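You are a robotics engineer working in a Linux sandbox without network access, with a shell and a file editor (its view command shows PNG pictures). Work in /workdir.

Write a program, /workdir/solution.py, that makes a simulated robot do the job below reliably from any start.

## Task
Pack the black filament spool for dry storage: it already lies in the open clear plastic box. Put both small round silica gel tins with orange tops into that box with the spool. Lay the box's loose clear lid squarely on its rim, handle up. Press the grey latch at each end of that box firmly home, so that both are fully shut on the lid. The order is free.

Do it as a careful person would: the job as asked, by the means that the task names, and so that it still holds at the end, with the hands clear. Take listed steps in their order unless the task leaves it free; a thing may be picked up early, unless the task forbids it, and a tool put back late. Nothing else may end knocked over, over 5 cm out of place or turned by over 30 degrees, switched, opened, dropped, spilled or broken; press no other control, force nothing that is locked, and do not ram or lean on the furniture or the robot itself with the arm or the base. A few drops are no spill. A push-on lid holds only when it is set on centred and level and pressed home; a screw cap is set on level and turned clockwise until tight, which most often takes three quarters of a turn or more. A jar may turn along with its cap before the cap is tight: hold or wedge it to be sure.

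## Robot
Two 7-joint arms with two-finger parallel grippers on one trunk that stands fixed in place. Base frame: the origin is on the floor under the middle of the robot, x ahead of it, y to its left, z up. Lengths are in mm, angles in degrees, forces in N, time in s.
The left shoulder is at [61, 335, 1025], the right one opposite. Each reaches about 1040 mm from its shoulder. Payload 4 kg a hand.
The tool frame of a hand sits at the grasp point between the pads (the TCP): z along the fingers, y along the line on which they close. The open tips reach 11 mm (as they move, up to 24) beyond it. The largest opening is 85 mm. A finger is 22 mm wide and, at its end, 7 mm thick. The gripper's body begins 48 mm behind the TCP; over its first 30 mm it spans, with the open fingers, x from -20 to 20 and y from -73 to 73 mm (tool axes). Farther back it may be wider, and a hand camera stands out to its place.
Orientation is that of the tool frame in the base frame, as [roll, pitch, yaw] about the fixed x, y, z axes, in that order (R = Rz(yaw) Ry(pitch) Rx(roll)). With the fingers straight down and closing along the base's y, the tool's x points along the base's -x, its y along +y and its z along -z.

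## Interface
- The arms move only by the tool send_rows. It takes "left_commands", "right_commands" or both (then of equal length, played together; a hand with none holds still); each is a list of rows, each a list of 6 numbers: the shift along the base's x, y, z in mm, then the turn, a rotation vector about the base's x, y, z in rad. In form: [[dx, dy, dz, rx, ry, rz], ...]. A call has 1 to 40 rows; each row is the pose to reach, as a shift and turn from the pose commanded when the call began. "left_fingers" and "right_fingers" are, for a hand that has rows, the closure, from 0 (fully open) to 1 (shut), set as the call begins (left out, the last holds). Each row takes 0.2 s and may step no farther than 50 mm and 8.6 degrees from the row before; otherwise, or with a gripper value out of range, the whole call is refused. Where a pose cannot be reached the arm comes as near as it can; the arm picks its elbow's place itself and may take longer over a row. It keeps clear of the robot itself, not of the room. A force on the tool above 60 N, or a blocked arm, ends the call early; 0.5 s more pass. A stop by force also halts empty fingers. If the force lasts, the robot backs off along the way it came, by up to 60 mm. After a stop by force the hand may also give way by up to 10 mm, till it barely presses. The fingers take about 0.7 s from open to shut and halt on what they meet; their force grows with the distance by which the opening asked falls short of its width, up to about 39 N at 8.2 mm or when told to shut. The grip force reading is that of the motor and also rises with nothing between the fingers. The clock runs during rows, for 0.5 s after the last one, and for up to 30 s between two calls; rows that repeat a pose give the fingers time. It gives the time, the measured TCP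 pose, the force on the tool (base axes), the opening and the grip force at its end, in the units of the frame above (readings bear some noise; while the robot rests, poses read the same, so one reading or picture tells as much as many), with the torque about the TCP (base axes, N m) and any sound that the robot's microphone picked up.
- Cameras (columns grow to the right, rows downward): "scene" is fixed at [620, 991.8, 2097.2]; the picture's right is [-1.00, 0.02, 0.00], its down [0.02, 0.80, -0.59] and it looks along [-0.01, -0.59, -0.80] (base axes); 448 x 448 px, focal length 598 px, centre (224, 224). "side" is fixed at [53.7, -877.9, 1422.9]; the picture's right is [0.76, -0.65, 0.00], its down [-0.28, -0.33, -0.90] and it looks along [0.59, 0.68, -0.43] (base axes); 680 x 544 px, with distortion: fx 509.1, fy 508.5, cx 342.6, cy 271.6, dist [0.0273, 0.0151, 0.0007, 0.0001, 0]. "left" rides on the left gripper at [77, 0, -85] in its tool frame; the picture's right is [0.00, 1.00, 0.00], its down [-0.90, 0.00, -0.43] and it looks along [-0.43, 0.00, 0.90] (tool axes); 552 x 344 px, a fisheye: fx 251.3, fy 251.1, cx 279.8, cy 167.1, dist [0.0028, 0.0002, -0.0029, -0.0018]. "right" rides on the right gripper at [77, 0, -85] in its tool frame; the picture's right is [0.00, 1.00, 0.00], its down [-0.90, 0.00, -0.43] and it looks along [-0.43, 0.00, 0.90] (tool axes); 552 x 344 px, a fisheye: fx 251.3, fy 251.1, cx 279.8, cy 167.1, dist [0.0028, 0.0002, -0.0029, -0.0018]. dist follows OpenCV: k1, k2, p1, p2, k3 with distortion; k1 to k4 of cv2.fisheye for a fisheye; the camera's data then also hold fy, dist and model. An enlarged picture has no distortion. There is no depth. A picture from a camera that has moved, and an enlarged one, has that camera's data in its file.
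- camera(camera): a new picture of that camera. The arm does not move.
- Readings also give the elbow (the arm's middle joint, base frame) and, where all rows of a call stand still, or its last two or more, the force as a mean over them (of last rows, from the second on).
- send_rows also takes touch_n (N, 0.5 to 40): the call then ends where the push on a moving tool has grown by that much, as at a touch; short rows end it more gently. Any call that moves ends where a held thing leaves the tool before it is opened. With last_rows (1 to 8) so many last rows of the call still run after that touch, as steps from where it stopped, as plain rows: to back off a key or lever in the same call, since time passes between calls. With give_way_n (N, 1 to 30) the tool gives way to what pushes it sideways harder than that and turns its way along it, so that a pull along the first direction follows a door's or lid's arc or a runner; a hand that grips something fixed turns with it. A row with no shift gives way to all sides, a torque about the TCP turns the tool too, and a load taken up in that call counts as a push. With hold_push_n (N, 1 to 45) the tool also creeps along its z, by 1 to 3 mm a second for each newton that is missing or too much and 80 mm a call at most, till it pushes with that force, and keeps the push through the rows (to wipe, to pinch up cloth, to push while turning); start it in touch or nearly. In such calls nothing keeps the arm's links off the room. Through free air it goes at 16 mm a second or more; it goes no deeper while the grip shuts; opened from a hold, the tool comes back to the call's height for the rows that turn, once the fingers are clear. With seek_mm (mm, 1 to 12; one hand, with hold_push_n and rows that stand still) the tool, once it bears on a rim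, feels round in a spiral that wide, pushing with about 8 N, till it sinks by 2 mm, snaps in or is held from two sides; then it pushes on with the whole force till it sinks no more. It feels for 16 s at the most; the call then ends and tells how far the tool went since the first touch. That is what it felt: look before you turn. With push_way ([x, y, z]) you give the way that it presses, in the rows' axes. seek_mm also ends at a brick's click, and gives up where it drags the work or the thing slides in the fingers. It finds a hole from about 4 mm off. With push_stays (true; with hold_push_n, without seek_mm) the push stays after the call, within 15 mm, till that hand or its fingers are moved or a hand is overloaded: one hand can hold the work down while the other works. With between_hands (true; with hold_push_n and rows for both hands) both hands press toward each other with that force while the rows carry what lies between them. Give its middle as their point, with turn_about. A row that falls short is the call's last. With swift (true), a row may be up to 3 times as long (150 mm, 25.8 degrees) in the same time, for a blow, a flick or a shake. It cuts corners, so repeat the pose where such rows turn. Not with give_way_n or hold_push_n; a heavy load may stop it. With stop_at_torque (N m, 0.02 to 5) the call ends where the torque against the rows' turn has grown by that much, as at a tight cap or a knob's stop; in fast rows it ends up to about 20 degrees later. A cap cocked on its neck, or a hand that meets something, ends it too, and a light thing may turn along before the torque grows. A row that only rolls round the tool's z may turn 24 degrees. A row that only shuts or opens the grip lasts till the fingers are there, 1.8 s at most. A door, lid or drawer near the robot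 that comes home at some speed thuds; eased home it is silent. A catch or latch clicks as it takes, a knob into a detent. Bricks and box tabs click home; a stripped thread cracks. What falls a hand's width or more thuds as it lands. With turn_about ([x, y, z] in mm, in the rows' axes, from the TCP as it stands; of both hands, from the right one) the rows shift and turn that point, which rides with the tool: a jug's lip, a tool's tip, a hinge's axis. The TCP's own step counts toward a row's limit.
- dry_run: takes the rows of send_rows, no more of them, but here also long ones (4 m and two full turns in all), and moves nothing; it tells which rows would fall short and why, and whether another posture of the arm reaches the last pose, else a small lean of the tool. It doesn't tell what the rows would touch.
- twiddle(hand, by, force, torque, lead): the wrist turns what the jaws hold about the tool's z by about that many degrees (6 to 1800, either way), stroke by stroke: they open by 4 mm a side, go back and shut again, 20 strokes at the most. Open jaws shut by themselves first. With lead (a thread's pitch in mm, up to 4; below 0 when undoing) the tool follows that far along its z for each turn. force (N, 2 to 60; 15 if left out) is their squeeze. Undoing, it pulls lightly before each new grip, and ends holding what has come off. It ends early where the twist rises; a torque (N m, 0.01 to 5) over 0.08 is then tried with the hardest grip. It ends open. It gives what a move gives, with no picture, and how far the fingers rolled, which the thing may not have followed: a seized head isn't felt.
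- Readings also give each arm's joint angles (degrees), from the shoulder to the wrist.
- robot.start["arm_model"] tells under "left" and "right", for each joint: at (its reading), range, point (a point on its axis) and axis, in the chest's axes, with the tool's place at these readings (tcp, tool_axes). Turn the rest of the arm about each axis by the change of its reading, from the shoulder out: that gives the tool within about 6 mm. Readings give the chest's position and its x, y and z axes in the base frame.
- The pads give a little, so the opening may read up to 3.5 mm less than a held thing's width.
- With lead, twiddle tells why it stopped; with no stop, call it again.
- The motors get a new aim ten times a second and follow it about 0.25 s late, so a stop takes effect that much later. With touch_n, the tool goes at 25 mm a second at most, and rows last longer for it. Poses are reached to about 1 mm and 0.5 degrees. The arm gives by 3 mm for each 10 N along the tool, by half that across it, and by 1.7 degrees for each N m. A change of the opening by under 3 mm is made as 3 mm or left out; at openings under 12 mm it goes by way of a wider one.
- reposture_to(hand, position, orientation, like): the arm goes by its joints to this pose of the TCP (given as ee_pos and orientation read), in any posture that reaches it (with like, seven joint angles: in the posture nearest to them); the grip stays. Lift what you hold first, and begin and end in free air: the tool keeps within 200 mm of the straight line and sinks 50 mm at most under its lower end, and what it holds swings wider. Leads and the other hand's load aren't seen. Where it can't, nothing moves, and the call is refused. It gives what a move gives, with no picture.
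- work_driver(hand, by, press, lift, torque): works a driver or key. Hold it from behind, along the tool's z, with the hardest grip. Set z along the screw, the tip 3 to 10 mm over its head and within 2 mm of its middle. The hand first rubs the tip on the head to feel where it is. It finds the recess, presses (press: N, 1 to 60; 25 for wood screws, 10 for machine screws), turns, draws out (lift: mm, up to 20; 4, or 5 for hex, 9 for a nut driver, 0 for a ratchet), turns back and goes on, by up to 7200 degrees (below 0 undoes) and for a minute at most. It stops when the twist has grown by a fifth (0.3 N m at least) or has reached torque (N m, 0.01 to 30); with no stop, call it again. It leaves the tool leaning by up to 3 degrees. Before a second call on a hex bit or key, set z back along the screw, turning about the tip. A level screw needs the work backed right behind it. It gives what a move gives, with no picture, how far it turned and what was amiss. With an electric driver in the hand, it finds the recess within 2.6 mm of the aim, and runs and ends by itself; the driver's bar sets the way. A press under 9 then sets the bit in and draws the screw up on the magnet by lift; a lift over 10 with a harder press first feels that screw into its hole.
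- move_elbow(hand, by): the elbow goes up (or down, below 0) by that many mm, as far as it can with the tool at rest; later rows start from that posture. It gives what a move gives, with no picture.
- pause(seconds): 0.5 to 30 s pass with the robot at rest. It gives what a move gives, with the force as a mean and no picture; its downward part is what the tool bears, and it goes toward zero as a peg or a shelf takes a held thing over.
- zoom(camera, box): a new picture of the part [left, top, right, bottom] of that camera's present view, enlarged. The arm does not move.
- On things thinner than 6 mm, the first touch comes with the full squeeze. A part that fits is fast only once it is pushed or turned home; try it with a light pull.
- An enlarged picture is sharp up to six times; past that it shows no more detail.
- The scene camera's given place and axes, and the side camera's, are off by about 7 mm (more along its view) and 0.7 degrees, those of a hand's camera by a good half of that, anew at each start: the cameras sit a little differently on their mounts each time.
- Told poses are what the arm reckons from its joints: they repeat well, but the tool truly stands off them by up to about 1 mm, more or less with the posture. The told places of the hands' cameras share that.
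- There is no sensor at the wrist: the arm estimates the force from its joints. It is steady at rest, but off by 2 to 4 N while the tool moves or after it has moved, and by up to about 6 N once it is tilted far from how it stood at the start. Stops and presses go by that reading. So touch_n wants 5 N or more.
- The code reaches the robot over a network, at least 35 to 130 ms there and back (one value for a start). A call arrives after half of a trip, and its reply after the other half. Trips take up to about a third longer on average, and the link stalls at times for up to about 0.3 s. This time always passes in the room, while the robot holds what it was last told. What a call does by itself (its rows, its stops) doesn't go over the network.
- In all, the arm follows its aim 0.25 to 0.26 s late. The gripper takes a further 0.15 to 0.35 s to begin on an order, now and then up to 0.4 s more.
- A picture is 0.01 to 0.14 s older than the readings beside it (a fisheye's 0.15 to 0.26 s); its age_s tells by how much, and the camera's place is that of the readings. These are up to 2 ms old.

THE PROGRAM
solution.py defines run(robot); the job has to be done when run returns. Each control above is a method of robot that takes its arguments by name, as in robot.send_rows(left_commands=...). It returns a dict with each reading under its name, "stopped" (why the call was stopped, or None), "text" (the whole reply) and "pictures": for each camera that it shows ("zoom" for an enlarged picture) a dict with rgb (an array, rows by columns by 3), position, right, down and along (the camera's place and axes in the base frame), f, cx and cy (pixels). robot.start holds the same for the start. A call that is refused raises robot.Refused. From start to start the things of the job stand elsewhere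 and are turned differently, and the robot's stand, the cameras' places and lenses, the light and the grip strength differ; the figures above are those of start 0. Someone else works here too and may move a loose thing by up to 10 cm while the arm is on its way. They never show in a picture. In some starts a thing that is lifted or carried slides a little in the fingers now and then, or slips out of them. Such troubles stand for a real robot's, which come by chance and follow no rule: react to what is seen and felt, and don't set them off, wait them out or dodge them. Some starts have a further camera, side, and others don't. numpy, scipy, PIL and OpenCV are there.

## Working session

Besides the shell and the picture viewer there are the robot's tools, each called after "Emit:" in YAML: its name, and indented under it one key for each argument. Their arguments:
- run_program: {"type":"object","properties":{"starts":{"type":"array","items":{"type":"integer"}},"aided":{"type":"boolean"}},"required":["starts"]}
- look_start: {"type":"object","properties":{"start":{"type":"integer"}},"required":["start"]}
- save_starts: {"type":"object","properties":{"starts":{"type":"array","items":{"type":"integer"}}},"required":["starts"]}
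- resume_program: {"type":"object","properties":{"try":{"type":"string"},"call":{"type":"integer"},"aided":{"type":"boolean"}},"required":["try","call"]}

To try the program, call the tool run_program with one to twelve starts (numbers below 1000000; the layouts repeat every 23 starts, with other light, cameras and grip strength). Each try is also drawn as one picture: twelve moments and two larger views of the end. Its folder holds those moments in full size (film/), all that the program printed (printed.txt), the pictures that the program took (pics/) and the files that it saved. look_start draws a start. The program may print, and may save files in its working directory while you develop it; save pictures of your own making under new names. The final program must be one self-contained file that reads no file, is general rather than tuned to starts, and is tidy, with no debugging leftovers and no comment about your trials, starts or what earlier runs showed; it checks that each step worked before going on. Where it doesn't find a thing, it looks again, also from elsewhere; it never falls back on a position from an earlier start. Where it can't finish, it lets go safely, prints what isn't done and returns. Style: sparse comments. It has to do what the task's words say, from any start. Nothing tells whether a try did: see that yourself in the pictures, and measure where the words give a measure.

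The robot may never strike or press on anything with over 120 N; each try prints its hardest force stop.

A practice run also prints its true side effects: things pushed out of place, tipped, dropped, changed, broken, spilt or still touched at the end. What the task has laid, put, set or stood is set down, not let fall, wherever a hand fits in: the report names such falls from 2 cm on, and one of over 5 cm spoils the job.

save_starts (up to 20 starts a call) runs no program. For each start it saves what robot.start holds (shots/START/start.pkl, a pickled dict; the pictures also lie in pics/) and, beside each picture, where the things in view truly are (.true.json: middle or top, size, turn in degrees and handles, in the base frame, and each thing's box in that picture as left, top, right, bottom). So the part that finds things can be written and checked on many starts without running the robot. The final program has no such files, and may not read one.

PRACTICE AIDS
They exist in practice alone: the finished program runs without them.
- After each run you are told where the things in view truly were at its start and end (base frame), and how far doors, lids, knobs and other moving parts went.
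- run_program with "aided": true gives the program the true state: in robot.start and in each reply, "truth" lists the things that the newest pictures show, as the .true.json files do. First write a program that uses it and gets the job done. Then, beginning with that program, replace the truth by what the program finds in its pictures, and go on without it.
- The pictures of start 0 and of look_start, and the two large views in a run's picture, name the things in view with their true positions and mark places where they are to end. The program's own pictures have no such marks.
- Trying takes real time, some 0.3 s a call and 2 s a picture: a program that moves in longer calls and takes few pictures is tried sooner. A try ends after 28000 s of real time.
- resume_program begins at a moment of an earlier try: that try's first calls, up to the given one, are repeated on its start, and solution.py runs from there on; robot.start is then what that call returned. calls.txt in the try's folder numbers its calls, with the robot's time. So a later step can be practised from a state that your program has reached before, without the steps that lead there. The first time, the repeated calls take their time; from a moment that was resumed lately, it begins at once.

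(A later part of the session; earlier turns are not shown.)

```bash
cd /workdir/dev; cat parts/c_motion.py
```

```text
def slab_distance(offsets):
    """Signed distance to a block, from a point's offsets beyond each pair of its faces."""
    d = np.stack(offsets, -1)
    return np.linalg.norm(np.maximum(d, 0), axis=-1) + np.minimum(d.max(-1), 0)


class Obstacles:
    """Distances to the box, to its latches and to upright cylinders (x, y, radius, top)."""

    def __init__(self, box, cylinders=(), lidded=False, latches=(-1, 1)):
        self.to_box, self.cylinders, self.lidded, self.latches = inverse(box), cylinders, lidded, latches

    def __call__(self, points):
        x, y, z = np.moveaxis(apply(self.to_box, points), -1, 0)
        height = np.clip(z / RIM, 0, 1)
        wall = np.maximum(abs(x) - FLOOR_HALF[0] - 14 * height, abs(y) - FLOOR_HALF[1] - 19 * height)
        if self.lidded:
            near = [slab_distance([wall - 4, z - RIM]), slab_distance([abs(x) - 55, abs(y) - 105, abs(z - RIM) - 38]),
                    slab_distance([abs(x) - LID_HALF[0], abs(y) - LID_HALF[1], abs(z - RIM + 5) - 17])]
        else:
            near = [slab_distance([abs(wall) - 4, z - RIM]), slab_distance([abs(wall - 3) - 7, abs(z - RIM + 11) - 11])]
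        near += [slab_distance([abs(x) - LATCH_HALF, abs(end * y - PIVOT_Y - 25) - 29, abs(z - PIVOT_Z - 16) - 20])
                 for end in self.latches]
        near += [slab_distance([np.hypot(points[..., 0] - cx, points[..., 1] - cy) - radius, points[..., 2] - top])
                 for cx, cy, radius, top in self.cylinders]
        return np.min(near, axis=0)

    def chair(self, points, shoulder):
        """Distance to the space in front of the desk, beyond the left shoulder, where the chair stands."""
        x, y, z = np.moveaxis(apply(self.to_box, points), -1, 0)
        lane = apply(self.to_box, abs(shoulder))[1] + 95
        return slab_distance([x + 560, lane - y, z - 500])


def hand_balls(opening):
    """Balls (x, y, z, radius) in the tool frame that cover the wrist and the gripper."""
    balls = [(0, 0, z, 41) for z in (-270, -235, -200, -165, -135)]
    balls += [(0, 0, -108, 39), (0, 0, -68, 23), (80, 0, -97, 21), (-42, 0, -96, 19), (-42, 0, -119, 19)]
    for s in (-1, 1):
        pad = s * (opening / 2 + 4)
        balls += [(56, s * 28, -155, 23), (0, s * 54, -85, 21), (0, s * (opening / 2 + 22), -45, 19),
                  (0, s * 30, -60, 21), (0, s * (opening / 2 + 16), -20, 15)]
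        balls += [(x, pad, z, 6) for x in (-6, 6) for z in (-5, 5, 15)]
    return np.array(balls, float)


def hand_clearance(poses, opening, obstacles):
    balls = hand_balls(opening)
    centres = np.einsum('...ij,bj->...bi', poses[..., :3, :3], balls[:, :3]) + poses[..., None, :3, 3]
    return (obstacles(centres) - balls[:, 3]).min(-1)


class Kinematics:
    """One arm's model, evaluated for many postures at once."""

    def __init__(self, start, side):
        model = start['arm_model'][side]
        chest, axes = np.array(start['chest position']), np.array(start['chest axes'])
        self.zero = np.array(model['at'])
        self.low, self.high = np.array(model['range']).T
        self.points = np.array(model['point']) @ axes + chest
        self.axes = np.array(model['axis']) @ axes
        self.axes /= np.linalg.norm(self.axes, axis=1)[:, None]
        self.cross = np.array([np.cross(np.eye(3), a) for a in self.axes])
        self.tcp = np.array(model['tcp']) @ axes + chest
        self.turn = Rotation.from_matrix((np.array(model['tool_axes']) @ axes).T).as_matrix()
        self.shoulder = self.points[1]
        self.hand_length = np.linalg.norm(self.tcp - self.points[5])
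        self.upper, self.lower = np.linalg.norm(np.diff(self.points[[1, 3, 5]], axis=0), axis=1)

    def forward(self, q):
        angles = np.radians(q - self.zero)[..., None, None]
        turns = np.eye(3) + np.sin(angles) * self.cross + (1 - np.cos(angles)) * (self.cross @ self.cross)
        R, t = np.tile(np.eye(3), (len(q), 1, 1)), np.zeros((len(q), 3))
        points, axes = [], []
        for i in range(7):
            points.append(R @ self.points[i] + t)
            axes.append(R @ self.axes[i])
            R = R @ turns[:, i]
            t = points[-1] - R @ self.points[i]
        T = np.tile(np.eye(4), (len(q), 1, 1))
        T[:, :3, :3], T[:, :3, 3] = R @ self.turn, R @ self.tcp + t
        return T, np.stack(points, 1), np.stack(axes, 1)

    def approach(self, q, goals, rounds, elbows=None):
        """Follows the goals with the least joint motion, as the arm does; also gives the error left."""
        for _ in range(rounds):
            T, points, axes = self.forward(q)
            shift, turn = difference(T, goals)
            error = np.c_[shift, 300 * turn]
            J = np.concatenate([np.cross(axes, T[:, None, :3, 3] - points), 300 * axes], 2)
            if elbows is not None:
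                error = np.c_[error, elbows - points[:, 3]]
                J = np.concatenate([J, np.cross(axes, points[:, 3:4] - points) * (np.arange(7) < 3)[:, None]], 2)
            step = np.linalg.solve(J @ np.swapaxes(J, 1, 2) + 100 * np.eye(7), J @ error[..., None])[..., 0]
            step /= np.maximum(1, abs(step).max(1) / 0.35)[:, None]
            q = q + np.degrees(step)
        return q, np.linalg.norm(error, axis=1), points

    def stretch(self, poses):
        """How far the wrist is from the shoulder, as a share of the arm's length."""
        wrist = poses[..., :3, 3] - self.hand_length * poses[..., :3, 2]
        return np.linalg.norm(wrist - self.shoulder, axis=-1) / (self.upper + self.lower)

    def margin(self, q):
        return np.minimum(q - self.low, self.high - q).min(1)

    def postures(self, goals):
        """Several elbow-up postures for each goal: their joint angles and which goal each belongs to."""
        swivels = np.radians(np.arange(-75, 76, 18.75))
        owner = np.repeat(np.arange(len(goals)), len(swivels))
        swivel = np.tile(swivels, len(goals))[:, None]
        line = goals[owner, :3, 3] - self.hand_length * goals[owner, :3, 2] - self.shoulder
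        length = np.linalg.norm(line, axis=1, keepdims=True)
        sideways = np.cross(line, UP)
        sideways /= np.linalg.norm(sideways, axis=1, keepdims=True)
        along = (length ** 2 + self.upper ** 2 - self.lower ** 2) / (2 * length)
        elbows = along * line / length + np.sqrt(np.maximum(self.upper ** 2 - along ** 2, 0)) * (
            np.cos(swivel) * np.cross(sideways, line / length) + np.sin(swivel) * sideways)
        q = np.tile([0.0, 35, 0, 75, 0, 60, 0], (len(owner), 1))
        now = self.forward(q[:1])[1][0, 5] - self.shoulder
        q[:, 0] = wrap(bearing(line.T) - bearing(now)) * np.sign(self.axes[0, 2])
        q = self.approach(q, goals[owner], 22, self.shoulder + elbows)[0]
        flipped = q * (1, 1, 1, 1, 1, -1, 1) + (0, 0, 0, 0, 180, 0, 180)
        owner = np.tile(owner, 2)
        q, error, _ = self.approach(wrap(np.r_[q, flipped]), goals[owner], 5)
        good = (error < 1) & (self.margin(q) > 4)
        return q[good], owner[good]

    def rate(self, q, paths, obstacles):
        """The cost of following each path from its posture; infinite where that fails or comes too near."""
        margin, room, elbow = np.full((3, len(q)), np.inf)
        ok = np.ones(len(q), bool)
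        for k in range(1, paths.shape[1]):
            length, angle = apart(paths[:, k - 1], paths[:, k])
            steps = int(max(length.max() / 35, angle.max() / 7)) + 1
            for i in range(1, steps + 1):
                q, error, points = self.approach(q, between(paths[:, k - 1], paths[:, k], i / steps), 3)
                ok &= error < 3
                margin = np.minimum(margin, self.margin(q))
                links = np.stack([points[:, 3] + s * (points[:, 5] - points[:, 3]) for s in np.linspace(0, 1, 6)], 1)
                room = np.minimum(room, np.minimum(obstacles(links), links[..., 2] - DESK - 100).min(1) - 48)
                upper = np.stack([self.shoulder + s * (points[:, 3] - self.shoulder) for s in np.linspace(0.1, 1, 7)], 1)
                room = np.minimum(room, obstacles.chair(np.concatenate([upper, links], 1), self.shoulder).min(1) - 52)
                twin = np.linalg.norm(links[..., :2] - self.shoulder[:2] * (1, -1), axis=-1).min(1)
                room = np.minimum(room, twin - 200)
                elbow = np.minimum(elbow, points[:, 3, 2] - self.shoulder[2])
        cost = np.maximum(0, 25 - margin) + 0.8 * np.maximum(0, 38 - room) + 0.1 * np.maximum(0, 200 - elbow)
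        return np.where(ok & (margin > 4) & (room > 8), cost, np.inf)


class Route:
    """A chain of tool poses, the first of them in free air, with what its maker wants to keep about it."""

    def __init__(self, poses, cost=0.0, **notes):
        self.poses, self.cost, self.posture, self.arm = np.array(poses), cost, None, None
        self.__dict__.update(notes)


def row_poses(start, goals, step):
    """Poses, one a row, that go straight through the goals and ease off at each."""
    chain = []
    for goal in goals:
        length, angle = apart(start, goal)
        count = int(max(length / step, angle / min(7.0, step / 5)) * 1.2) + 1
        shares = np.arange(1, count + 1) / count
        chain += [between(start, goal, s - 0.2 * np.sin(2 * np.pi * s) / (2 * np.pi)) for s in shares]
        start = goal
    return chain


def play(robot, chains, **extras):
    """Sends each arm along its chain of poses, all at the same time. Gives the reply."""
    rows = {arm.side + '_commands': [np.r_[difference(arm.aim, T)].tolist() for T in chain] for arm, chain in chains.items()}
    try:
        reply = robot.send_rows(**rows, **extras)
    except robot.Refused as refusal:
        raise Trouble(f'a move was refused: {refusal}')
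    for arm, chain in chains.items():
        arm.read(reply)
        short = reply['stopped'] or apart(arm.at, chain[-1])[0] > 20
        arm.aim = arm.at if short else chain[-1]
        arm.trail += chain[:np.argmin([sum(apart(arm.aim, T)) for T in chain]) + 1]
    return reply


class Arm:
    def __init__(self, robot, side):
        self.robot, self.side = robot, side
        self.model = Kinematics(robot.start, side)
        self.read(robot.start)
        self.aim, self.trail, self.load, self.barred = self.at, [], None, []

    def read(self, reply):
        self.at = pose(reply[self.side + '_ee_pos'])
        self.at[:3, :3] = Rotation.from_euler('xyz', reply[self.side + '_orientation'], degrees=True).as_matrix()
        self.joints = np.array(reply[self.side + '_joint angles'], float)
        self.width = reply[self.side + '_width']
        self.force = np.array(reply.get(self.side + '_mean force') or reply[self.side + '_ft_force'], float)

    def follow(self, chain, opening=None, touch=None):
        extras = {} if touch is None else {'touch_n': touch}
        if opening is not None:
            extras[self.side + '_fingers'] = 1 - opening / 85.0
        for first in range(0, len(chain), 40):
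            part = chain[first:first + 40]
            stopped = play(self.robot, {self: part}, **extras)['stopped']
            if stopped and touch and 'left the tool' not in stopped:
                return
            if stopped:
                raise Trouble(f'the {self.side} arm stopped: {stopped}')
            if apart(self.at, part[-1])[0] > 20:
                self.barred.append(part[-1])
                raise Trouble(f'the {self.side} arm fell short of its goal')

    def move(self, *goals, step=40.0, rest=0, opening=None, touch=None):
        """Goes straight through the goals, step mm a row; with touch, only until it meets that force."""
        chain = row_poses(self.aim, goals, step)
        self.follow(chain + (chain or [self.aim])[-1:] * rest, opening, touch)

    def grasp(self, width, opening):
        """Shuts the fingers on a thing of about that width; they open again if it isn't there."""
        self.move(rest=6, opening=0)
        note('grasp', self.width, self.at, self.force)  # DEBUG
        if abs(self.width - width) > 4:
            self.move(rest=6, opening=opening)
            raise Trouble(f'the {self.side} hand missed its grip')
        self.load = (len(self.trail), self.width, opening)

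    def release(self, opening):
        self.move(rest=6, opening=opening)
        self.trail, self.load = [], None

    def retrace(self, mark):
        trail, self.trail = self.trail[mark:], self.trail[:mark]
        chain = [T for T, before in zip(trail[::-1], [self.aim, *trail[::-1]]) if sum(apart(before, T)) > 0.5]
        self.follow(row_poses(self.aim, chain[:1], 10) + chain[1:])
        del self.trail[mark:]

    def withdraw(self):
        """Puts back what the hand still holds, and leaves by the way it came."""
        load, self.load = self.load, None
        try:
            if load:
                mark, width, opening = load
                self.move(rest=4)
                if abs(self.width - width) < 3:
                    self.retrace(mark - 1)
                else:
                    self.trail = []
                self.move(rest=6, opening=opening)
            self.retrace(0)
            self.rise()
        except Trouble as trouble:
            print(f'While backing off, {trouble}.')
        self.trail = []

    def rise(self):
        """Goes up to travelling height, and towards the shoulder as far as the arm's length asks."""
        if self.aim[2, 3] < TRAVEL - 5:
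            goal = raised(self.aim, TRAVEL)
            back = towards(bearing(self.model.shoulder - goal[:3, 3]))
            goals = [shifted(goal, d * back) for d in range(0, 300, 20)]
            self.move(next((T for T in goals if self.model.stretch(T) < 0.97), goal))

    def best_route(self, routes, obstacles):
        """The cheapest route that the arm can follow, from its present posture or from a new one."""
        routes = [r for r in routes if abs(self.model.stretch(r.poses) - 0.67).max() < 0.318]
        for route, T in itertools.product(routes, self.barred):
            length, angle = apart(route.poses, T)
            route.cost += 60 * np.any((length < 40) & (angle < 25))
        routes, best = sorted(routes, key=lambda r: r.cost), Route([], np.inf)
        for first in range(0, min(len(routes), 120), 24):
            batch = routes[first:first + 24]
            if best.cost < batch[0].cost + 25:
                break
            paths, base = np.array([[self.aim, *r.poses] for r in batch]), np.array([r.cost for r in batch])
            costs = base + self.model.rate(np.tile(self.joints, (len(batch), 1)), paths, obstacles)
            options = [(costs.min(), costs.argmin(), None)]
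            q, owner = self.model.postures(paths[:, 1]) if costs.min() > base[0] + 8 else ([], [])
            if len(q):
                paths[:, 0] = paths[:, 1]
                costs = base[owner] + self.model.rate(q, paths[owner], obstacles) + 5 + 0.02 * abs(q - self.joints).max(1)
                options.append((costs.min(), owner[costs.argmin()], q[costs.argmin()]))
            for cost, index, posture in options:
                if cost < best.cost:
                    best = Route(**{**batch[index].__dict__, 'cost': cost, 'posture': posture, 'arm': self})
        return best if np.isfinite(best.cost) else None

    def begin(self, route, opening=None):
        """Goes to the first pose of a route, from where its trail starts."""
        T = route.poses[0]
        self.rise()
        try:
            if route.posture is not None:
                self.reposture(T, route.posture)
            self.move(T, rest=3, opening=opening)
        finally:
            self.trail = [self.aim]

    def reposture(self, T, joints):
        try:
            reply = self.robot.reposture_to(
                hand=self.side, position=T[:3, 3].tolist(), like=joints.tolist(),
                orientation=Rotation.from_matrix(T[:3, :3]).as_euler('xyz', degrees=True).tolist())
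            self.read(reply)
            stopped = reply['stopped']
            self.aim = self.at if stopped else T
        except self.robot.Refused as refusal:
            stopped = refusal
        if stopped:
            self.barred.append(T)
            raise Trouble(f'the {self.side} arm could not change its posture: {stopped}')
```

```bash
cd /workdir/dev; cat parts/d_job.py parts/z_debug.py
```

```text
TIN_OPENING, TIN_RELEASE, LID_OPENING, HANDLE_WIDTH = 74, 62, 24, 10
BACK = pose((0, 0, -50))


def tip_depth(lean, opening):
    """How far the fingers' lowest corner lies under the tool point."""
    reach = 26.5 - 14 * (opening / 85.0) ** 2.5
    return reach * np.cos(np.radians(lean)) + 12 * abs(np.sin(np.radians(lean)))


def pinch(slope, swing, upper):
    """In the lid's frame: one finger under the handle and one over it, reaching in from the short end."""
    T = pose(turn=(-slope, 0, 0)) @ pose(turn=(0, 0, -swing)) @ pose(turn=(-90, 0, 0)) @ pose(turn=(0, 0, 90 * (upper + 1)))
    return shifted(T, (-np.clip(1.2 * swing, -20, 20), HANDLE_Y, HANDLE_Z) - 8 * T[:3, 2])


def cheapest(routes):
    return min((r for r in routes if r), key=lambda r: r.cost, default=None)


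class Job:
    def __init__(self, robot):
        self.robot = robot
        self.arms = [Arm(robot, side) for side in SIDES]
        self.eyes = Eyes(robot)
        self.lidded = False

    def obstacles(self, tins=()):
        things = [(*t[:2], TIN_RADIUS, t[2] + TIN_HEIGHT / 2) for t in tins]
        if self.eyes.spool is not None:
            things.append((*self.eyes.spool[:2], SPOOL_RADIUS, DESK + SPOOL_TOP))
        return Obstacles(self.eyes.box, things, self.lidded)

    def nearest(self, point):
        return min(self.arms, key=lambda arm: np.linalg.norm(point - arm.model.shoulder))

    def begin(self, route, opening, load=((0, 0, 0),)):
        """Takes the other hand out of the way of the route and of a load, given in the tool's frame, then starts on it."""
        worker, arm = route.arm, self.arms[route.arm is self.arms[0]]
        chain = [worker.aim, *route.poses]
        chain = [between(A, B, k / 4) for A, B in zip(chain, chain[1:]) for k in range(1, 5)]
        wrists = np.array([apply(T, (0, 0, -worker.model.hand_length)) for T in chain])
        points = np.concatenate([apply(T, [(0, 0, -140), *load]) for T in chain]
                                + [wrists + s * (worker.model.shoulder + 250 * UP - wrists) for s in (0, 0.25, 0.5)])

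        def room(T):
            return np.linalg.norm(apply(T, [(0, 0, -d) for d in (0, 100, 200, 290)])[:, None] - points, axis=-1).min()

        if room(arm.aim) < 250:
            shoulder = arm.model.shoulder
            places = [tool((*(shoulder + radius * towards(np.sign(shoulder[1]) * turn))[:2], TRAVEL + 80), heading, 10)
                      for radius in (340, 440, 540) for turn in (0, 20, 40, 60) for heading in range(0, 360, 60)]
            way = arm.best_route([Route([T], max(0, 290 - room(T)) + apart(arm.aim, T)[0] / 80 + apart(arm.aim, T)[1] / 30)
                                  for T in places], self.obstacles())
            note('park', arm.side, way and (way.poses[0], room(way.poses[0]), way.posture))  # DEBUG
            if way:
                arm.begin(way)
        worker.begin(route, opening)

    def views(self, arm, target, distance, turns=(0,)):
        """Pictures of the target from about that distance, one for each turn from the arm's line that can be reached."""
        line, views = bearing(target - arm.model.shoulder), []
        for turn in turns:
            routes = []
            for scale, slant, share in itertools.product((1, 0.85, 1.15), (0, 12, 24, 36, 48), (1, 0.7, 0.4)):
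                heading = line + share * turn
                ray = np.sin(np.radians(slant)) * towards(heading) - np.cos(np.radians(slant)) * UP
                T = tool((0, 0, 0), heading, slant + CAMERA_LEAN - 8)
                T = shifted(T, target - scale * distance * ray - apply(T, CAMERA[:3, 3]))
                if T[2, 3] > TRAVEL - 40:
                    routes.append(Route([T], 40 * abs(scale - 1) + slant / 3 + (1 - share) * abs(turn) / 2))
            route = arm.best_route(routes, self.obstacles())
            note('view', arm.side, target, turn, route and (route.poses[0], route.cost, route.posture))  # DEBUG
            if route:
                self.begin(route, 85)
                views.append(self.eyes.look(arm.side, arm.width))
        return views

    def study_box(self, arm=None):
        """Finds the open box and measures it with a hand's camera. Gives the pictures."""
        eyes = self.eyes
        for eyes.box in eyes.box_guesses():
            viewer = arm or self.nearest(eyes.box[:3, 3])
            views = self.views(viewer, apply(eyes.box, RIM * UP), 400)
            box, score = eyes.sight_box(views[0], eyes.box[:3, 3], 220) if views else (None, 0.0)
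            if score > 0.3:
                eyes.box = box
                if viewer.side not in eyes.calibrated:
                    views += self.views(viewer, apply(box, RIM * UP), 400, (-45, 45))
                if eyes.fit_box(views, viewer.side):
                    return views
        eyes.box = None
        raise Trouble('the box was not found')

    def survey_tins(self):
        """The tins that can be found, inside the box and outside it."""
        eyes, seen = self.eyes, []
        eyes.tins = []
        for view in self.study_box():
            eyes.add_tins(view, eyes.box[:3, 3], 650)
        guesses = eyes.tin_guesses()
        while len(eyes.tins) < 2 and (guess := next(guesses, None)) is not None:
            if all(np.linalg.norm(guess - place) > 45 for place in seen + [tin for tin, _ in eyes.tins]):
                seen.append(guess)
                for view in self.views(self.nearest(guess), guess, 480):
                    eyes.add_tins(view, guess, 300)
        return [tin for tin, _ in eyes.tins]

    def tin_routes(self, arm, tin, others, spots):
        """Ways to carry the tin to one of the spots, each given with a cost of its own."""
        obstacles, routes = self.obstacles(others), []
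        line = bearing(tin - arm.model.shoulder)

        def grip(lean):
            return tool((-12 * np.sin(np.radians(lean)), 0, tip_depth(lean, 2 * TIN_RADIUS) + 2), 0, lean)

        def shafts(bases, headings, T, slant, opening, wanted):
            """The grip at each base and heading, and the cost of going out: slant mm along the fingers, then up."""
            turns = np.array([flat(0, 0, 0, h) for h in headings])
            rises = np.r_[0, 20, np.linspace(45, TRAVEL - 30 - bases[0][2] - T[2, 3], 10)]
            shaft = np.array([raised(drawn_back(T, T[2, 3] + min(z, slant)), T[2, 3] + z) for z in rises])
            poses = np.array([pose(base) for base in bases])[:, None, None] @ (turns[:, None] @ shaft)
            room = hand_clearance(poses, opening, obstacles).min(-1)
            stretch = abs(arm.model.stretch(poses) - 0.68).max(-1)
            costs = 1.5 * np.maximum(0, wanted - room) + 200 * np.maximum(0, stretch - 0.24)
            return poses[:, :, 0], np.where((room > 6) & (stretch < 0.305), costs, np.inf)

        fine, coarse = np.arange(0, 360, 7.5), np.arange(0, 360, 15)
        for lean in (0, 10, 20, 30, 40, 50, 58, -10, -20):
            starts = [(slant, *shafts([tin - TIN_HEIGHT / 2 * UP], fine, grip(lean), slant, TIN_OPENING, 20))
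                      for slant in ((0,) if self.eyes.in_box(spots[0][0]) else (0, 70))]
            if not any(np.isfinite(costs).any() for _, _, costs in starts):
                continue
            tip = max(0, lean - 30) * self.eyes.in_box(spots[0][0])
            setting = pose((TIN_RADIUS, 0, 0), (0, tip, 0)) @ pose((-TIN_RADIUS, 0, 0)) @ grip(lean)
            places, place_costs = shafts([s for s, _ in spots], coarse, setting, np.inf, TIN_RELEASE, 25)
            place_costs += np.array([cost for _, cost in spots])[:, None]
            for slant, (picks,), (pick_costs,) in starts:
                for pick, heading, cost in zip(picks, fine, pick_costs):
                    costs = cost + place_costs + abs(wrap(coarse - heading)) / 20
                    for k in np.argsort(costs.min(0))[:7:2]:
                        if not np.isfinite(costs[:, k].min()):
                            break
                        place = places[costs[:, k].argmin(), k]
                        near = raised(drawn_back(pick, pick[2, 3] + slant), pick[2, 3] + 70)
                        high = DESK + RIM + 60 if self.eyes.in_box(place[:3, 3]) else pick[2, 3] + 12
                        routes.append(Route([raised(near, TRAVEL - 30), near, pick, shifted(pick, 12 * UP), raised(pick, high),
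                                             drawn_back(place, high), place, drawn_back(place, TRAVEL - 30)],
                                            costs[:, k].min() + abs(wrap(heading - line)) / 25 + abs(lean - 15) / 5
                                            + slant / 20 + tip / 4 + 40 * (arm is not self.nearest(tin))))
        return routes

    def tin_plan(self, tin, others, spots):
        obstacles = self.obstacles(others)
        spots = [(s, cost) for s, cost in spots if obstacles(s + 10 * UP) > TIN_RADIUS + 20]
        return cheapest(arm.best_route(self.tin_routes(arm, tin, others, spots), obstacles) for arm in self.arms if spots)

    def tin_route(self, tin, others):
        """Into the box; failing that, along the desk to a place from which there is a way into it."""
        eyes = self.eyes
        grid = [apply(eyes.box, (x, y, FLOOR)) for x in range(-75, 101, 25) for y in range(-150, 151, 25)]
        spots = [(s, 0 if any(map(eyes.in_box, others)) else 20 - np.linalg.norm(s - eyes.spool) / 12) for s in grid]
        route = self.tin_plan(tin, others, spots)
        x, y, _ = apply(inverse(eyes.box), tin)
        for along in (-150, 150, -220, 220, -300, 300):
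            if route:
                break
            stop = apply(eyes.box, (x, y + along, 0))
            if y + along > -200:
                onward = self.tin_plan(stop + TIN_HEIGHT / 2 * UP, others, spots)
                route = onward and onward.cost < 60 and self.tin_plan(tin, others, [(stop, 0)])
        return route

    def move_tin(self, route, tin):
        eyes, arm = self.eyes, route.arm
        note('tin route', arm.side, route.cost, route.posture, [(T, 180 - tilt_of(T)) for T in route.poses[[2, 6]]])  # DEBUG
        self.begin(route, TIN_OPENING)
        if eyes.follow_box() is not None:
            raise Trouble('the box was moved')
        _, near, *ends, across, place, out = route.poses
        arm.move(near, rest=3)
        shifts = [seen - tin for seen, _ in eyes.sight_tins(eyes.look(arm.side, arm.width), tin, 60, 0.15)]
        if not shifts or np.linalg.norm(shifts[0]) > 12:
            raise Trouble('the tin is not where it was seen')
        pick, lifted, up = (shifted(T, shifts[0]) for T in ends)
        arm.move(shifted(near, shifts[0]), pick, step=10, touch=12)
        if arm.at[2, 3] > pick[2, 3] + 5:
            raise Trouble('the fingers met something on their way to the tin')
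        arm.grasp(2 * TIN_RADIUS - 1, TIN_OPENING)
        arm.move(lifted, step=8)
        arm.move(up, across, step=30, rest=2)
        motion = eyes.follow_box() if eyes.in_box(place[:3, 3]) else None
        if motion is not None:
            across, place, out = motion @ np.array([across, place, out])
        arm.move(across, drawn_back(place, min(across[2, 3], place[2, 3] + 25)), step=30)
        arm.move(shifted(place, -UP), step=5, touch=8)
        note('placed', arm.width, arm.at[:3, 3] - place[:3, 3], arm.force)  # DEBUG
        if arm.at[2, 3] > place[2, 3] + 15:
            raise Trouble('something is in the way of the tin')
        arm.release(TIN_RELEASE)
        arm.move(drawn_back(place, place[2, 3] + 90), out, step=30)

    def pack_tins(self):
        """Moves a tin that is still outside. Tells whether both were seen in the box."""
        tins = self.survey_tins()
        outside = [k for k, tin in enumerate(tins) if not self.eyes.in_box(tin)]
        for k in sorted(outside, key=lambda k: -abs(apply(inverse(self.eyes.box), tins[k])[1])):
            route = self.tin_route(tins[k], tins[:k] + tins[k + 1:])
            if route:
                self.move_tin(route, tins[k])
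                return False
        if outside or len(tins) < 2:
            raise Impasse('a tin is out of reach' if outside else 'a tin was not found')
        return True

    def find_lid(self):
        """Finds the lid on the desk and measures it from above, with the hand that is to take it."""
        eyes = self.eyes
        for guess in eyes.lid_guesses():
            arm = self.nearest(guess)
            if arm.side not in eyes.calibrated:
                self.study_box(arm)
            views = self.views(arm, guess, 480)
            lid, score = eyes.sight_lid(views[0], guess, 250) if views else (None, 0.0)
            if score < 0.3:
                continue
            views += self.views(arm, lid[:3, 3], 480, (30,))
            lid = refine(views, lid_blocks(), snap(views, lid_blocks(), lid, 9, 1.6))
            lid, lead = handle_first(views, lid)
            note('lid fit', lid, [match(view, lid_blocks(), lid, 450) for view in views], lead)  # DEBUG
            if min(match(view, lid_blocks(), lid, 450) for view in views) > 0.28 and lead > 0.08:
                eyes.lid = lid
                return lid
        eyes.lid = None
        raise Impasse('the lid was not found')

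    def lid_gap(self, lid):
        """How far the lid is from the box and its latches, seen from above."""
        x, y = apply(inverse(self.eyes.box) @ lid, outline(LID_HALF, count=21))[:, :2].T
        return min(slab_distance([abs(x) - BOX_HALF[0], abs(y) - BOX_HALF[1]]).min(),
                   slab_distance([abs(x) - LATCH_HALF, abs(y) - PIVOT_Y - 54]).min())

    def lid_routes(self, arm, lid):
        box, obstacles = self.eyes.box, self.obstacles()
        local = apply(inverse(box), lid[:3, 3])
        away = box[:3, 1] * np.sign(local[1]) if abs(local[1]) > BOX_HALF[1] else box[:3, 0] * np.sign(local[0])
        aside = next((d for d in range(0, 150, 10) if self.lid_gap(shifted(lid, d * away)) > 25), 150) * away
        back = -towards(bearing(lid[:3, 3] - arm.model.shoulder))
        back -= away * min(0.0, back @ away)
        carry, routes = DESK + RIM + 55, []
        for swing, upper, flip, pull in itertools.product(range(-50, 51, 10), (1, -1), (0, 180), (20, 70)):
            slope = 26 + 0.0048 * swing ** 2
            hold, reach = pinch(slope, swing, upper), pinch(slope + 4, swing, upper)
            seat = box @ flat(0, 0, RIM - SKIRT, flip)
            lifted = shifted(lid, 22 * UP)
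            clear = shifted(lifted, aside + pull * back)
            high, above = raised(clear, carry), raised(seat, carry)
            middle = between(high, above, 0.5)
            middle = shifted(middle, -70 * towards(bearing(middle[:3, 3] - arm.model.shoulder)))
            if self.lidded:
                clear = high = middle = above = raised(seat, lifted[2, 3])
            near = lid @ reach @ BACK
            poses = np.array([raised(near, TRAVEL - 20), near, lid @ reach]
                             + [L @ hold for L in (lifted, clear, high, middle, above, seat)] + [seat @ reach @ BACK])
            stretch = abs(arm.model.stretch(poses) - 0.68).max()
            if stretch > 0.3 or self.lidded and apart(lid, seat)[1] > 90:
                continue
            column = np.array([between(poses[a], poses[a + 1], k / 6) for a in (0, 1, 4) for k in range(7)])
            room = 40 if self.lidded else hand_clearance(column, LID_OPENING, obstacles).min()
            if room > 10:
                routes.append(Route(poses, 0.8 * max(0, 40 - room) + 200 * max(0, stretch - 0.24) + swing ** 2 / 120
                                    + pull / 30 + apart(lid, seat)[1] / 20, hold=hold, reach=reach, lean=(swing, upper, flip)))
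        return routes

    def lid_plan(self, lid):
        return cheapest(arm.best_route(self.lid_routes(arm, lid), self.obstacles()) for arm in self.arms)

    def carry_lid(self, route):
        eyes, arm = self.eyes, route.arm
        note('lid route', arm.side, route.cost, route.posture, route.lean, list(route.poses))  # DEBUG
        self.begin(route, LID_OPENING, apply(inverse(route.hold), outline(LID_HALF - 100, count=3)))
        if not self.lidded:
            view = eyes.look(arm.side, arm.width)
            lid, score = eyes.sight_lid(view, eyes.lid[:3, 3], 130)
            if score > match(view, lid_blocks(), refine([view], lid_blocks(), eyes.lid), 450) + 0.05 and offset(eyes.lid, lid) > 10:
                eyes.lid = lid
                raise Trouble('the lid was moved')
        if eyes.follow_box() is not None:
            raise Trouble('the box was moved')
        _, near, pick, lifted, *carry, seat, _ = route.poses
        arm.move(near)
        arm.move(pick, step=8, touch=12, rest=1)
        if apart(arm.at, pick)[0] > 6:
            raise Trouble('the fingers met something on their way to the handle')
        arm.grasp(HANDLE_WIDTH, LID_OPENING)
        arm.move(lifted, step=5, rest=2)
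        arm.move(*carry, step=20, rest=2)
        motion = eyes.follow_box()
        if motion is not None:
            seat = motion @ seat
            arm.move(motion @ arm.aim, step=15)
        seat = seat @ SPOIL()  # DEBUG
        self.seat_lid(arm, seat)
        arm.move(arm.aim @ inverse(route.hold) @ route.reach, step=5)
        arm.release(LID_OPENING)
        self.lidded = True
        eyes.lid = arm.aim @ inverse(route.reach)
        arm.move(arm.aim @ BACK, step=15)
        arm.rise()

    def seat_lid(self, arm, seat):
        """Lowers the lid till it touches, then rubs it round on the rim till its skirt has dropped over."""
        box = self.eyes.box
        arm.move(shifted(seat, 22 * UP), step=8, rest=2)
        arm.move(shifted(seat, -2 * UP), step=4, touch=7, rest=2)
        note('touched', arm.at[:3, 3] - seat[:3, 3], arm.force)  # DEBUG
        if arm.at[2, 3] > seat[2, 3] + 19:
            raise Trouble('something is in the way of the lid')
        for radius in (8, 12):
            steps = np.arange(40)
            spiral = radius * np.minimum(1, np.minimum((steps + 1) / 10, (39 - steps) / 6))
            chain = [box @ flat(*(r * towards(k * 360 / 13))[:2], 0, r / 8 * np.sin(k * np.pi / 4)) @ inverse(box) @ arm.aim
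                     for k, r in enumerate(spiral)]
            play(self.robot, {arm: chain}, hold_push_n=6, push_way=[0, 0, -1])
            arm.aim = arm.at
            note('seat', radius, arm.at[:3, 3] - seat[:3, 3], arm.width)  # DEBUG
            if arm.at[2, 3] < seat[2, 3] + 2.5:
                break

    def lid_is_square(self):
        """Measures the lid that lies on the box against the latches."""
        eyes = self.eyes
        arm = self.nearest(apply(eyes.lid, (0, HANDLE_Y, 0)))
        views = self.views(arm, apply(eyes.box, RIM * UP), 400, (30, -30))
        if not views:
            raise Trouble('the lid cannot be looked at')
        latches, blocks = eyes.latches(), lid_blocks()
        box, score = locate(views[-1], latches, DESK, DESK + PIVOT_Z + 20, eyes.box[:3, 3], 110)
        if score > match(views[-1], latches, refine(views, latches, snap(views, latches, eyes.box, 9, 1.6))) + 0.15:
            eyes.box = facing(box, eyes.box[:3, 0])
        eyes.box = refine(views, latches, snap(views, latches, eyes.box, 9, 1.6))
        lid, score = eyes.sight_lid(views[-1], eyes.box[:3, 3], 110, DESK + RIM - SKIRT)
        if score < 0.15:
            self.lidded = False
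            raise Trouble('the lid is not on the box')
        eyes.lid = refine(views, blocks, snap(views, blocks, facing(lid, eyes.lid[:3, 0]), 6, 0.8))
        note('lidded', eyes.box, [match(v, latches, eyes.box) for v in views], inverse(eyes.box) @ eyes.lid, [match(v, blocks, eyes.lid) for v in views], offset(eyes.box, eyes.lid))  # DEBUG
        return offset(eyes.box, eyes.lid) < 8

    def lay_lid(self):
        """Lays the lid on the box, or lays it anew. Tells whether it lies square."""
        if self.lidded:
            lid = shifted(self.eyes.lid, 4 * UP)
        else:
            if self.troubled:
                self.study_box()
            lid = self.find_lid()
        route = self.lid_plan(lid)
        if not route:
            raise Impasse('the lid is out of reach')
        self.carry_lid(route)
        return self.lid_is_square()

    def latch_routes(self, arm, end):
        hinge, routes = self.eyes.box @ latch_frame(end, 0), []
        inward = hinge[:3, 1]
        obstacles = Obstacles(self.eyes.box, lidded=True, latches=())
        for turn, lean, along in itertools.product((0, -15, 15, -30, 30, -42, 42, -52, 52, -62, 62), (56, 64, 72), (0, -35, 35)):
            T = tool((0, 0, 0), bearing(inward) + turn, lean)
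            corners = apply(T, [(11, y, 25) for y in (-8, 8)])
            tip = corners[np.argmax(corners @ inward)]
            arc = [shifted(T, apply(self.eyes.box @ latch_frame(end, a), (along, -2, 37)) - tip)
                   for a in (105, 90, 75, 60, 45, 30, 15, 3)]
            near = shifted(arc[0], -45 * inward - 25 * T[:3, 2])
            poses = np.array([raised(near, TRAVEL - 20), near] + arc)
            stretch = arm.model.stretch(poses).max()
            balls = hand_balls(0)
            balls = balls[balls[:, 2] < -30]
            room = (obstacles(np.array([apply(P, balls[:, :3]) for P in poses])) - balls[:, 3]).min()
            if room > 5:
                routes.append(Route(poses, abs(turn) / 4 + abs(lean - 72) / 5 + abs(along) / 4 + 200 * max(0, stretch - 0.93)
                                    + max(0, 20 - room), inward=inward))
        return routes

    def press_latches(self):
        """Swings both latches up and presses them home against each other. Tells whether both went all the way."""
        options = [[arm.best_route(self.latch_routes(arm, end), self.obstacles()) for arm, end in zip(self.arms, ends)]
                   for ends in ((1, -1), (-1, 1))]
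        routes = min((o for o in options if all(o)), key=lambda o: sum(r.cost for r in o), default=None)
        if not routes:
            raise Impasse('the latches are out of reach')
        for route in routes:
            note('latch route', route.arm.side, route.cost, route.posture)  # DEBUG
            route.arm.begin(route, 0)
        if self.eyes.follow_box() is not None:
            raise Trouble('the box was moved')
        for route in routes:
            route.arm.move(route.poses[1])
            route.arm.move(route.poses[2], step=15, rest=3)
            route.idle = route.arm.force
        for route in routes:
            route.arm.move(*route.poses[3:], step=6, rest=3, touch=12)
        for _ in range(20):
            reply = play(self.robot, {r.arm: [shifted(r.arm.aim, 2 * r.inward)] * 3 for r in routes})
            pushes = [(r.idle - r.arm.force) @ r.inward for r in routes]
            if min(pushes) > 20 or max(pushes) > 32 or reply['stopped']:
                break
        depth = sum((r.arm.at - r.poses[-1])[:3, 3] @ r.inward for r in routes)
        note('press', pushes, depth)  # DEBUG
        play(self.robot, {r.arm: [shifted(r.arm.aim, -d * r.inward) for d in (4, 10, 20, 35, 55, 70, 70)] for r in routes})
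        for arm in self.arms:
            arm.trail = []
            arm.rise()
        return min(pushes) > 15 and depth > -1

    def shut_latches(self):
        if self.troubled and not self.lid_is_square() or self.jammed:
            self.jammed = False
            if not self.lay_lid():
                return False
        self.jammed = not self.press_latches()
        return not self.jammed

    def attempt(self, step, times):
        """Repeats a step till it tells that it is done; after trouble the hands back off first."""
        self.troubled, impasses = False, 0
        for _ in range(times):
            try:
                if step():
                    return True
            except Trouble as trouble:
                print(f'{str(trouble).capitalize()}.')
                self.troubled = True
                for arm in self.arms:
                    arm.withdraw()
                impasses += isinstance(trouble, Impasse)
                if impasses == 2:
                    break
        return False


def run(robot):
    job = Job(robot)
    job.jammed = False
    if not job.attempt(job.pack_tins, 12):
        print('Not done: the tins are not both in the box.')
    if not job.attempt(job.lay_lid, 8):
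        print('Not done: the lid does not lie squarely on the box, and the latches are open.')
    elif not job.attempt(job.shut_latches, 5):
        print('Not done: the latches are not both shut.')


import json, builtins, time, traceback
LOG = open('log.txt', 'w')
def fmt(v):
    if isinstance(v, np.ndarray) and v.shape == (4, 4): return '<%.1f %.1f %.1f |%.1f>' % (*v[:3, 3], yaw_of(v))
    if isinstance(v, (list, tuple, np.ndarray)): return '[' + ' '.join(map(fmt, v)) + ']'
    if isinstance(v, (float, np.floating)): return ('%.2f' if abs(v) < 3 else '%.1f' if abs(v) < 50 else '%.0f') % v
    return str(v)
def note(*a):
    builtins.print('%5.0f' % LOOKS.t, *map(fmt, a), file=LOG, flush=True)
def print(*a):
    note('PRINT', *a); builtins.print('%.0f' % LOOKS.t, *[str(x)[:130] for x in a])
class Looks:
    log = []; t = 0; calls = 0
    def add(self, camera, reply):
        import sys
        keep = [o for o in reply.get('truth', []) if o['name'].startswith(('low storage', 'silica'))]
        tag = sys._getframe(3).f_code.co_name + '.' + sys._getframe(2).f_code.co_name
        self.log.append(dict(tag=tag, camera=camera, truth=keep, width=sys._getframe(1).f_locals['opening'], mount=[float(x) for x in sys._getframe(1).f_locals['view'].mount.offset]))
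        json.dump(self.log, open('looks.json', 'w'))
        note('look#%d' % (len(self.log) - 1), 'call', self.calls, tag, camera, *[(o['name'][-5:], o.get('centre') or o.get('top'), o.get('yaw', ''), o.get('now', '')) for o in keep if o['name'] != 'low storage box'])
LOOKS = Looks()
def SPOIL(): return np.eye(4)
plain_run = run
def run(robot):
    def spy(name):
        f = getattr(robot, name)
        def g(**kw):
            reply = f(**kw); LOOKS.t = reply.get('t', LOOKS.t); LOOKS.calls += 1
            extra = [l for l in reply.get('text', '').split('\n') if l.startswith('heard')]
            if extra or reply.get('stopped'): note('  >> call', LOOKS.calls, str(extra), str(reply['stopped'])[:80])
            return reply
        setattr(robot, name, g)
    for name in ('send_rows', 'reposture_to', 'camera'): spy(name)
    plain_run(robot)
    note('cpu', time.process_time())
```

```bash
cd /workdir/dev; cat build.py ed.py brief.py common.py fake.py; cat parts_aided/d_job.py | sed -n '/def drag_lid/,/^    def /p'; ls /workdir /workdir/runs 2>/dev/null | head -60
```

```text
import sys
s=''.join(open(f'/workdir/dev/parts/{n}.py').read() for n in ('a_geom','b_vision','b_eyes','c_motion','d_job'))
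s=s.replace('\n\n\n\n','\n\n\n').replace('\n\ndef slab_distance','\n\n\ndef slab_distance').replace('\n\n\n\n','\n\n\n')
if 'clean' in sys.argv: s=''.join(l for l in s.splitlines(True) if not l.rstrip().endswith('# DEBUG'))
else:
    s+=open('/workdir/dev/parts/z_debug.py').read()
    for f in sys.argv[1:]: s+=open(f).read()
open('/workdir/solution.py','w').write(s)
def sub(f,*pairs):
    s=open('/workdir/dev/parts/'+f).read()
    for a,b in pairs:
        assert a in s,a
        s=s.replace(a,b)
    open('/workdir/dev/parts/'+f,'w').write(s)
def swap(f,a,b,new):
    s=open('/workdir/dev/parts/'+f).read()
    i=s.index(a); j=s.index(b,i+1) if b else len(s)
    open('/workdir/dev/parts/'+f,'w').write(s[:i]+new+s[j:])
import sys,glob,re
pat=sys.argv[2] if len(sys.argv)>2 else 'PRINT|box fit|lid fit|lid route|tin route|seat|touched|lidded|press|cpu|thud|left the'
for d in sorted(glob.glob(f'/workdir/runs/{sys.argv[1]}*')):
    print('==',d.split('/')[-1])
    for l in open(d+'/log.txt'):
        if re.search(pat,l) and 'look#' not in l or 'look#' in pat and 'look#' in l: print(l.rstrip()[:int(sys.argv[3]) if len(sys.argv)>3 else 135])
import pickle, json, glob, numpy as np
def load(s):
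    return pickle.load(open(f'/workdir/shots/{s}/start.pkl','rb'))
def truth(s):
    seen={}
    for f in glob.glob(f'/workdir/shots/{s}/pics/*.true.json'):
        for o in json.load(open(f))['things']:
            o=dict(o); o.pop('box',None); seen[json.dumps(o)]=o
    return list(seen.values())
# kinematic stand-in for the robot: checks plans without the simulator
import sys, time, numpy as np, importlib.util
from common import *
from scipy.spatial.transform import Rotation
def loadsol():
    spec=importlib.util.spec_from_file_location('sol','/workdir/solution.py'); m=importlib.util.module_from_spec(spec); spec.loader.exec_module(m); return m
S=loadsol()
class Fake:
    fake=True
    class Refused(Exception): pass
    def __init__(s,n):
        s.start=load(n); s.T=truth(n); s.start['truth']=s.T
        s.k={a:S.Kinematics(s.start,a) for a in('left','right')}; s.q={a:s.k[a].zero[None].copy() for a in s.k}
        s.aim={a:s.k[a].forward(s.q[a])[0][0] for a in s.k}; s.w={a:85 for a in s.k}; s.t=0; s.held={}
    def reply(s):
        r={'stopped':None,'text':'t: 0','t':s.t,'truth':s.T}
        for a in s.k:
            T=s.k[a].forward(s.q[a])[0][0]
            r[a+'_ee_pos']=T[:3,3]; r[a+'_orientation']=Rotation.from_matrix(T[:3,:3]).as_euler('xyz',degrees=True)
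            r[a+'_joint angles']=s.q[a][0].round(); r[a+'_width']=s.w[a]; r[a+'_ft_force']=[0,0,0]
        return r
    def send_rows(s,**kw):
        for a in s.k:
            if a+'_fingers' in kw:
                s.w[a]=85*(1-kw[a+'_fingers'])
                if kw[a+'_fingers']<1: s.held.pop(a,None)
                else:
                    for o in s.T:
                        P=S.flat(*o.get('centre',[0,0,0]),o.get('yaw',0))
                        if o['name']=='silica gel tin' and np.linalg.norm(P[:3,3]-s.aim[a][:3,3])<30: s.w[a]=47; s.held[a]=(o,S.inverse(s.aim[a])@P)
                        if o['name']=='low storage box lid' and np.linalg.norm(S.apply(P,[0,-100,18])-s.aim[a][:3,3])<55: s.w[a]=10; s.held[a]=(o,S.inverse(s.aim[a])@P)
            base=s.aim[a]; prev=base
            for row in kw.get(a+'_commands',[]):
                T=base.copy(); T[:3,3]+=row[:3]; T[:3,:3]=Rotation.from_rotvec(row[3:]).as_matrix()@T[:3,:3]
                d,an=S.apart(prev,T); assert d<=50 and an<=8.6,(d,an); prev=T
                s.q[a],e,_=s.k[a].approach(s.q[a],T[None],5); s.aim[a]=T; s.t+=.2
            if a in s.held:
                o,G=s.held[a]; P=s.aim[a]@G; o['centre']=P[:3,3].round(1).tolist(); o['yaw']=round(S.yaw_of(P),1)
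        return s.reply()
    def reposture_to(s,hand,position,orientation,like):
        s.q[hand]=np.array([like]); s.aim[hand]=s.k[hand].forward(s.q[hand])[0][0]; s.t+=5; return s.reply()
    def camera(s,camera):
        r=s.reply(); r['pictures']={camera:{'position':[0,0,0]}}; return r
if __name__=='__main__':
    for n in sys.argv[1:]:
        t=time.time(); f=Fake(int(n)); print('=====',n); S.run(f); print('cpu',time.time()-t,'robot',f.t)
    def drag_lid(self):
        """Slides the lid along the desk to where a hand can take it by the handle's corner."""
        lid, obstacles = self.eyes.lid, self.obstacles()
        handle = apply(lid, (0, HANDLE_Y, HANDLE_Z))
        arm = min(self.arms, key=lambda a: np.linalg.norm(handle - a.model.shoulder))
        line = bearing(arm.model.shoulder - handle)
        for length, turn in itertools.product((50, 75, 100, 125), (0, -35, 35, -70, 70)):
            goal = shifted(lid, length * towards(line + turn))
            if self.lid_gap(goal) < min(20, self.lid_gap(lid)):
                continue
            if not any(arm.model.stretch(r.poses).max() < 0.975 for r in self.lid_routes(arm, goal)) or not self.lid_plan(goal):
                continue
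            routes = []
            for post, lean, roll in itertools.product((0, 180), (0, 15, 30), (0, -12, 12, -22, 22, -32, 32)):
                grip = tool((0, HANDLE_Y, HANDLE_Z + 5), post, lean, roll)
                pick, drop = lid @ grip, goal @ grip
                start = raised(shifted(pick, 120 * towards(line)), TRAVEL - 20)
                poses = np.array([start, pick @ pose((0, 0, -60)), pick, drop, drop @ pose((0, 0, -60)),
                                  raised(shifted(drop, 60 * towards(line)), TRAVEL - 20)])
                column = np.array([between(poses[a], poses[a + 1], k / 6) for a in range(5) for k in range(7)])
                if hand_clearance(column, 40, obstacles).min() > 15:
                    routes.append(Route(poses, abs(roll) / 4 + abs(lean - 15) / 5 + 200 * max(0, arm.model.stretch(poses).max() - 0.93)))
            route = arm.best_route(routes, obstacles)
            if route:
                break
        else:
            raise Trouble('the lid is out of reach')
        print('drag', length, turn, route.cost)
        _, near, pick, drop, off, out = route.poses
        self.make_way(route)
        arm.rise()
        arm.begin(route, 40)
        arm.move(near, rest=2)
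        self.eyes.look(arm.side, 'drag_near')
        arm.move(pick, step=10, touch=12)
        arm.grip(0)
        print('drag grip', arm.width)
        arm.move(drop, step=8, rest=1)
        arm.grip(40)
        arm.move(off, out, rest=2)
        self.eyes.look(arm.side, 'drag_done')

    def settle(self, arm, goal):
/workdir:
dev
pics
runs
shots
solution.py
start0

/workdir/runs:
003_start0
004_start0
005_start0
006_start0
007_start0
008_start0
009_start0
010_start0
011_start0
012_start1
012_start2
012_start3
012_start4
012_start5
012_start6
013_start1
014_start10
014_start11
014_start12
014_start13
014_start14
014_start7
014_start8
014_start9
015_start12
016_start12
017_start12
018_start13
019_start11
019_start12
019_start14
019_start2
019_start8
019_start9
020_start1
020_start9
021_start1
022_start0
022_start10
022_start11
022_start14
022_start20
022_start4
022_start8
022_start9
```

```bash
cd /workdir/dev; cat t_l7.py looks.py ov.py; cat t_lay.py
```

```text
from ov import *
exec(open('parts/b_eyes.py').read())
import re
def clarity(views,at):
    edges = [Edges(view, handle_blocks(), at, 1.0, 5) for view in views]
    return sum(abs(e.table[:, 9:12]).sum() / 3 for e in edges) / max(20, sum(e.weights.sum() for e in edges))
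bl=lid_blocks(); lat=latch_blocks(1,70)+latch_blocks(-1,70)
for run in ['021_start1']+['022_start%d'%s for s in (0,4,8,9,10,11,14,20)]:
    L=looks(run); ks=[k for k,l in enumerate(L) if l['tag'].startswith('lid_is_square')]
    ks=ks[1:3] if run=='022_start11' else ks[:2]
    V=[getview(run,k)[0] for k in ks]
    log=open(f'/workdir/runs/{run}/log.txt').read()
    x,y,_,yaw=map(float,re.findall(r'box fit \w+ <(\S+) (\S+) (\S+) \|(\S+)>',log)[-1]); B=flat(x,y,DESK,yaw)
    b=refine(V,lat,snap(V,lat,B,9,1.6)); S=B@flat(0,0,RIM-SKIRT,0)
    joint=lat+[(pose((0,0,RIM-SKIRT))@f,h,o) for f,h,o in bl]; j=refine(V,joint,snap(V,joint,B,9,1.6))
    C=[refine(V,bl,snap(V,bl,facing(c,S[:3,0]),9,1.6)) for c in [S,*search(V[-1],bl,S[2,3],S[2,3]+18,S[:3,3],110)]]
    print(run,'box',err(b,B),'joint',err(j,B))
    for c in C:
        m=np.mean([match(v,bl,c,450) for v in V])
        if m>.3: print('    ',err(c,b),'%.2f %.2f'%(m,clarity(V,c)))
import json,glob,os,numpy as np
from meas import loadpic
def looks(run):
    d=f'/workdir/runs/{run}'; L=json.load(open(d+'/looks.json'))
    fs=[f for f in sorted(glob.glob(d+'/pics/*.png'),key=lambda f:int(os.path.basename(f).split('_')[0])) if not os.path.basename(f).startswith('000')]
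    assert len(fs)==len(L),(len(fs),len(L))
    for l,f in zip(L,fs): l['file']=f
    return L
if __name__=='__main__':
    import sys,cv2
    cols=int(sys.argv[1]); ims=[]; sc=float(os.environ.get('SC',1))
    for a in sys.argv[2:]:
        run,tags=a.split(':'); L=looks(run)
        for t in tags.split(','):
            t,_,k=t.partition('#'); l=[l for l in L if l['tag']==t][int(k or -1)]
            im=cv2.resize(cv2.imread(l['file']),None,fx=sc,fy=sc,interpolation=cv2.INTER_CUBIC); cv2.putText(im,run+' '+t,(4,14),0,0.5,(0,255,255),1); ims.append(im)
    while len(ims)%cols: ims.append(ims[0]*0)
    cv2.imwrite('/workdir/dev/m.png',np.vstack([np.hstack(ims[i:i+cols]) for i in range(0,len(ims),cols)]))
# usage: ov.py cols run:index[:model:x,y,yaw[,z]] ...
from vlib import *
def getview(run,k):
    l=looks(run)[k]; m=mkmount(l['mount']); return View(loadpic(l['file']),m,l['width']),l
if __name__=='__main__':
    ims=[]
    for a in sys.argv[2:]:
        run,k,*rest=a.split(':'); v,l=getview(run,int(k)); sc=float(os.environ.get('SC',1.5))
        if rest:
            p=list(map(float,rest[1].split(','))); at=flat(p[0],p[1],p[3] if len(p)>3 else DESK,p[2])
            bl={'box':box_blocks({-1:70,1:70}),'lid':lid_blocks()+handle_blocks(),'latch':latch_blocks(1,70)+latch_blocks(-1,70),'shut':latch_blocks(1,0)+latch_blocks(-1,0)}[rest[0]]
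            im=overlay(v,bl,at,sc); print(a,match(v,bl,at))
        else: im=cv2.resize(np.clip(v.picture['rgb'][:,:,::-1]*1.25,0,255).astype(np.uint8),None,fx=sc,fy=sc,interpolation=cv2.INTER_CUBIC)
        cv2.putText(im,a+' '+l['tag'],(4,14),0,0.5,(0,255,255),1); ims.append(im)
    show(ims,int(sys.argv[1]))
from vlib import *
from common import *
for s in range(23):
    st=load(s); T=truth(s); l={'truth':T}; B=tbox(l); L=tlid(l)
    tins=[apply(inverse(B),o['centre'])[:2].round() for o in tr(l,'silica gel tin')]
    sp=[apply(inverse(B),o['centre'])[:2].round() for o in tr(l,'filament spool')]
    print(s,B[:2,3],round(yaw_of(B)),'lid',err(L,B).round(),'tins',*tins,'spool',*sp,list(st['pictures']))
print(sorted({o['name'] for s in range(23) for o in truth(s)}))
st=load(0); print(st.keys()); print({k:v for k,v in st['pictures']['left'].items() if k!='rgb'}); print(st['text'][-600:])
```

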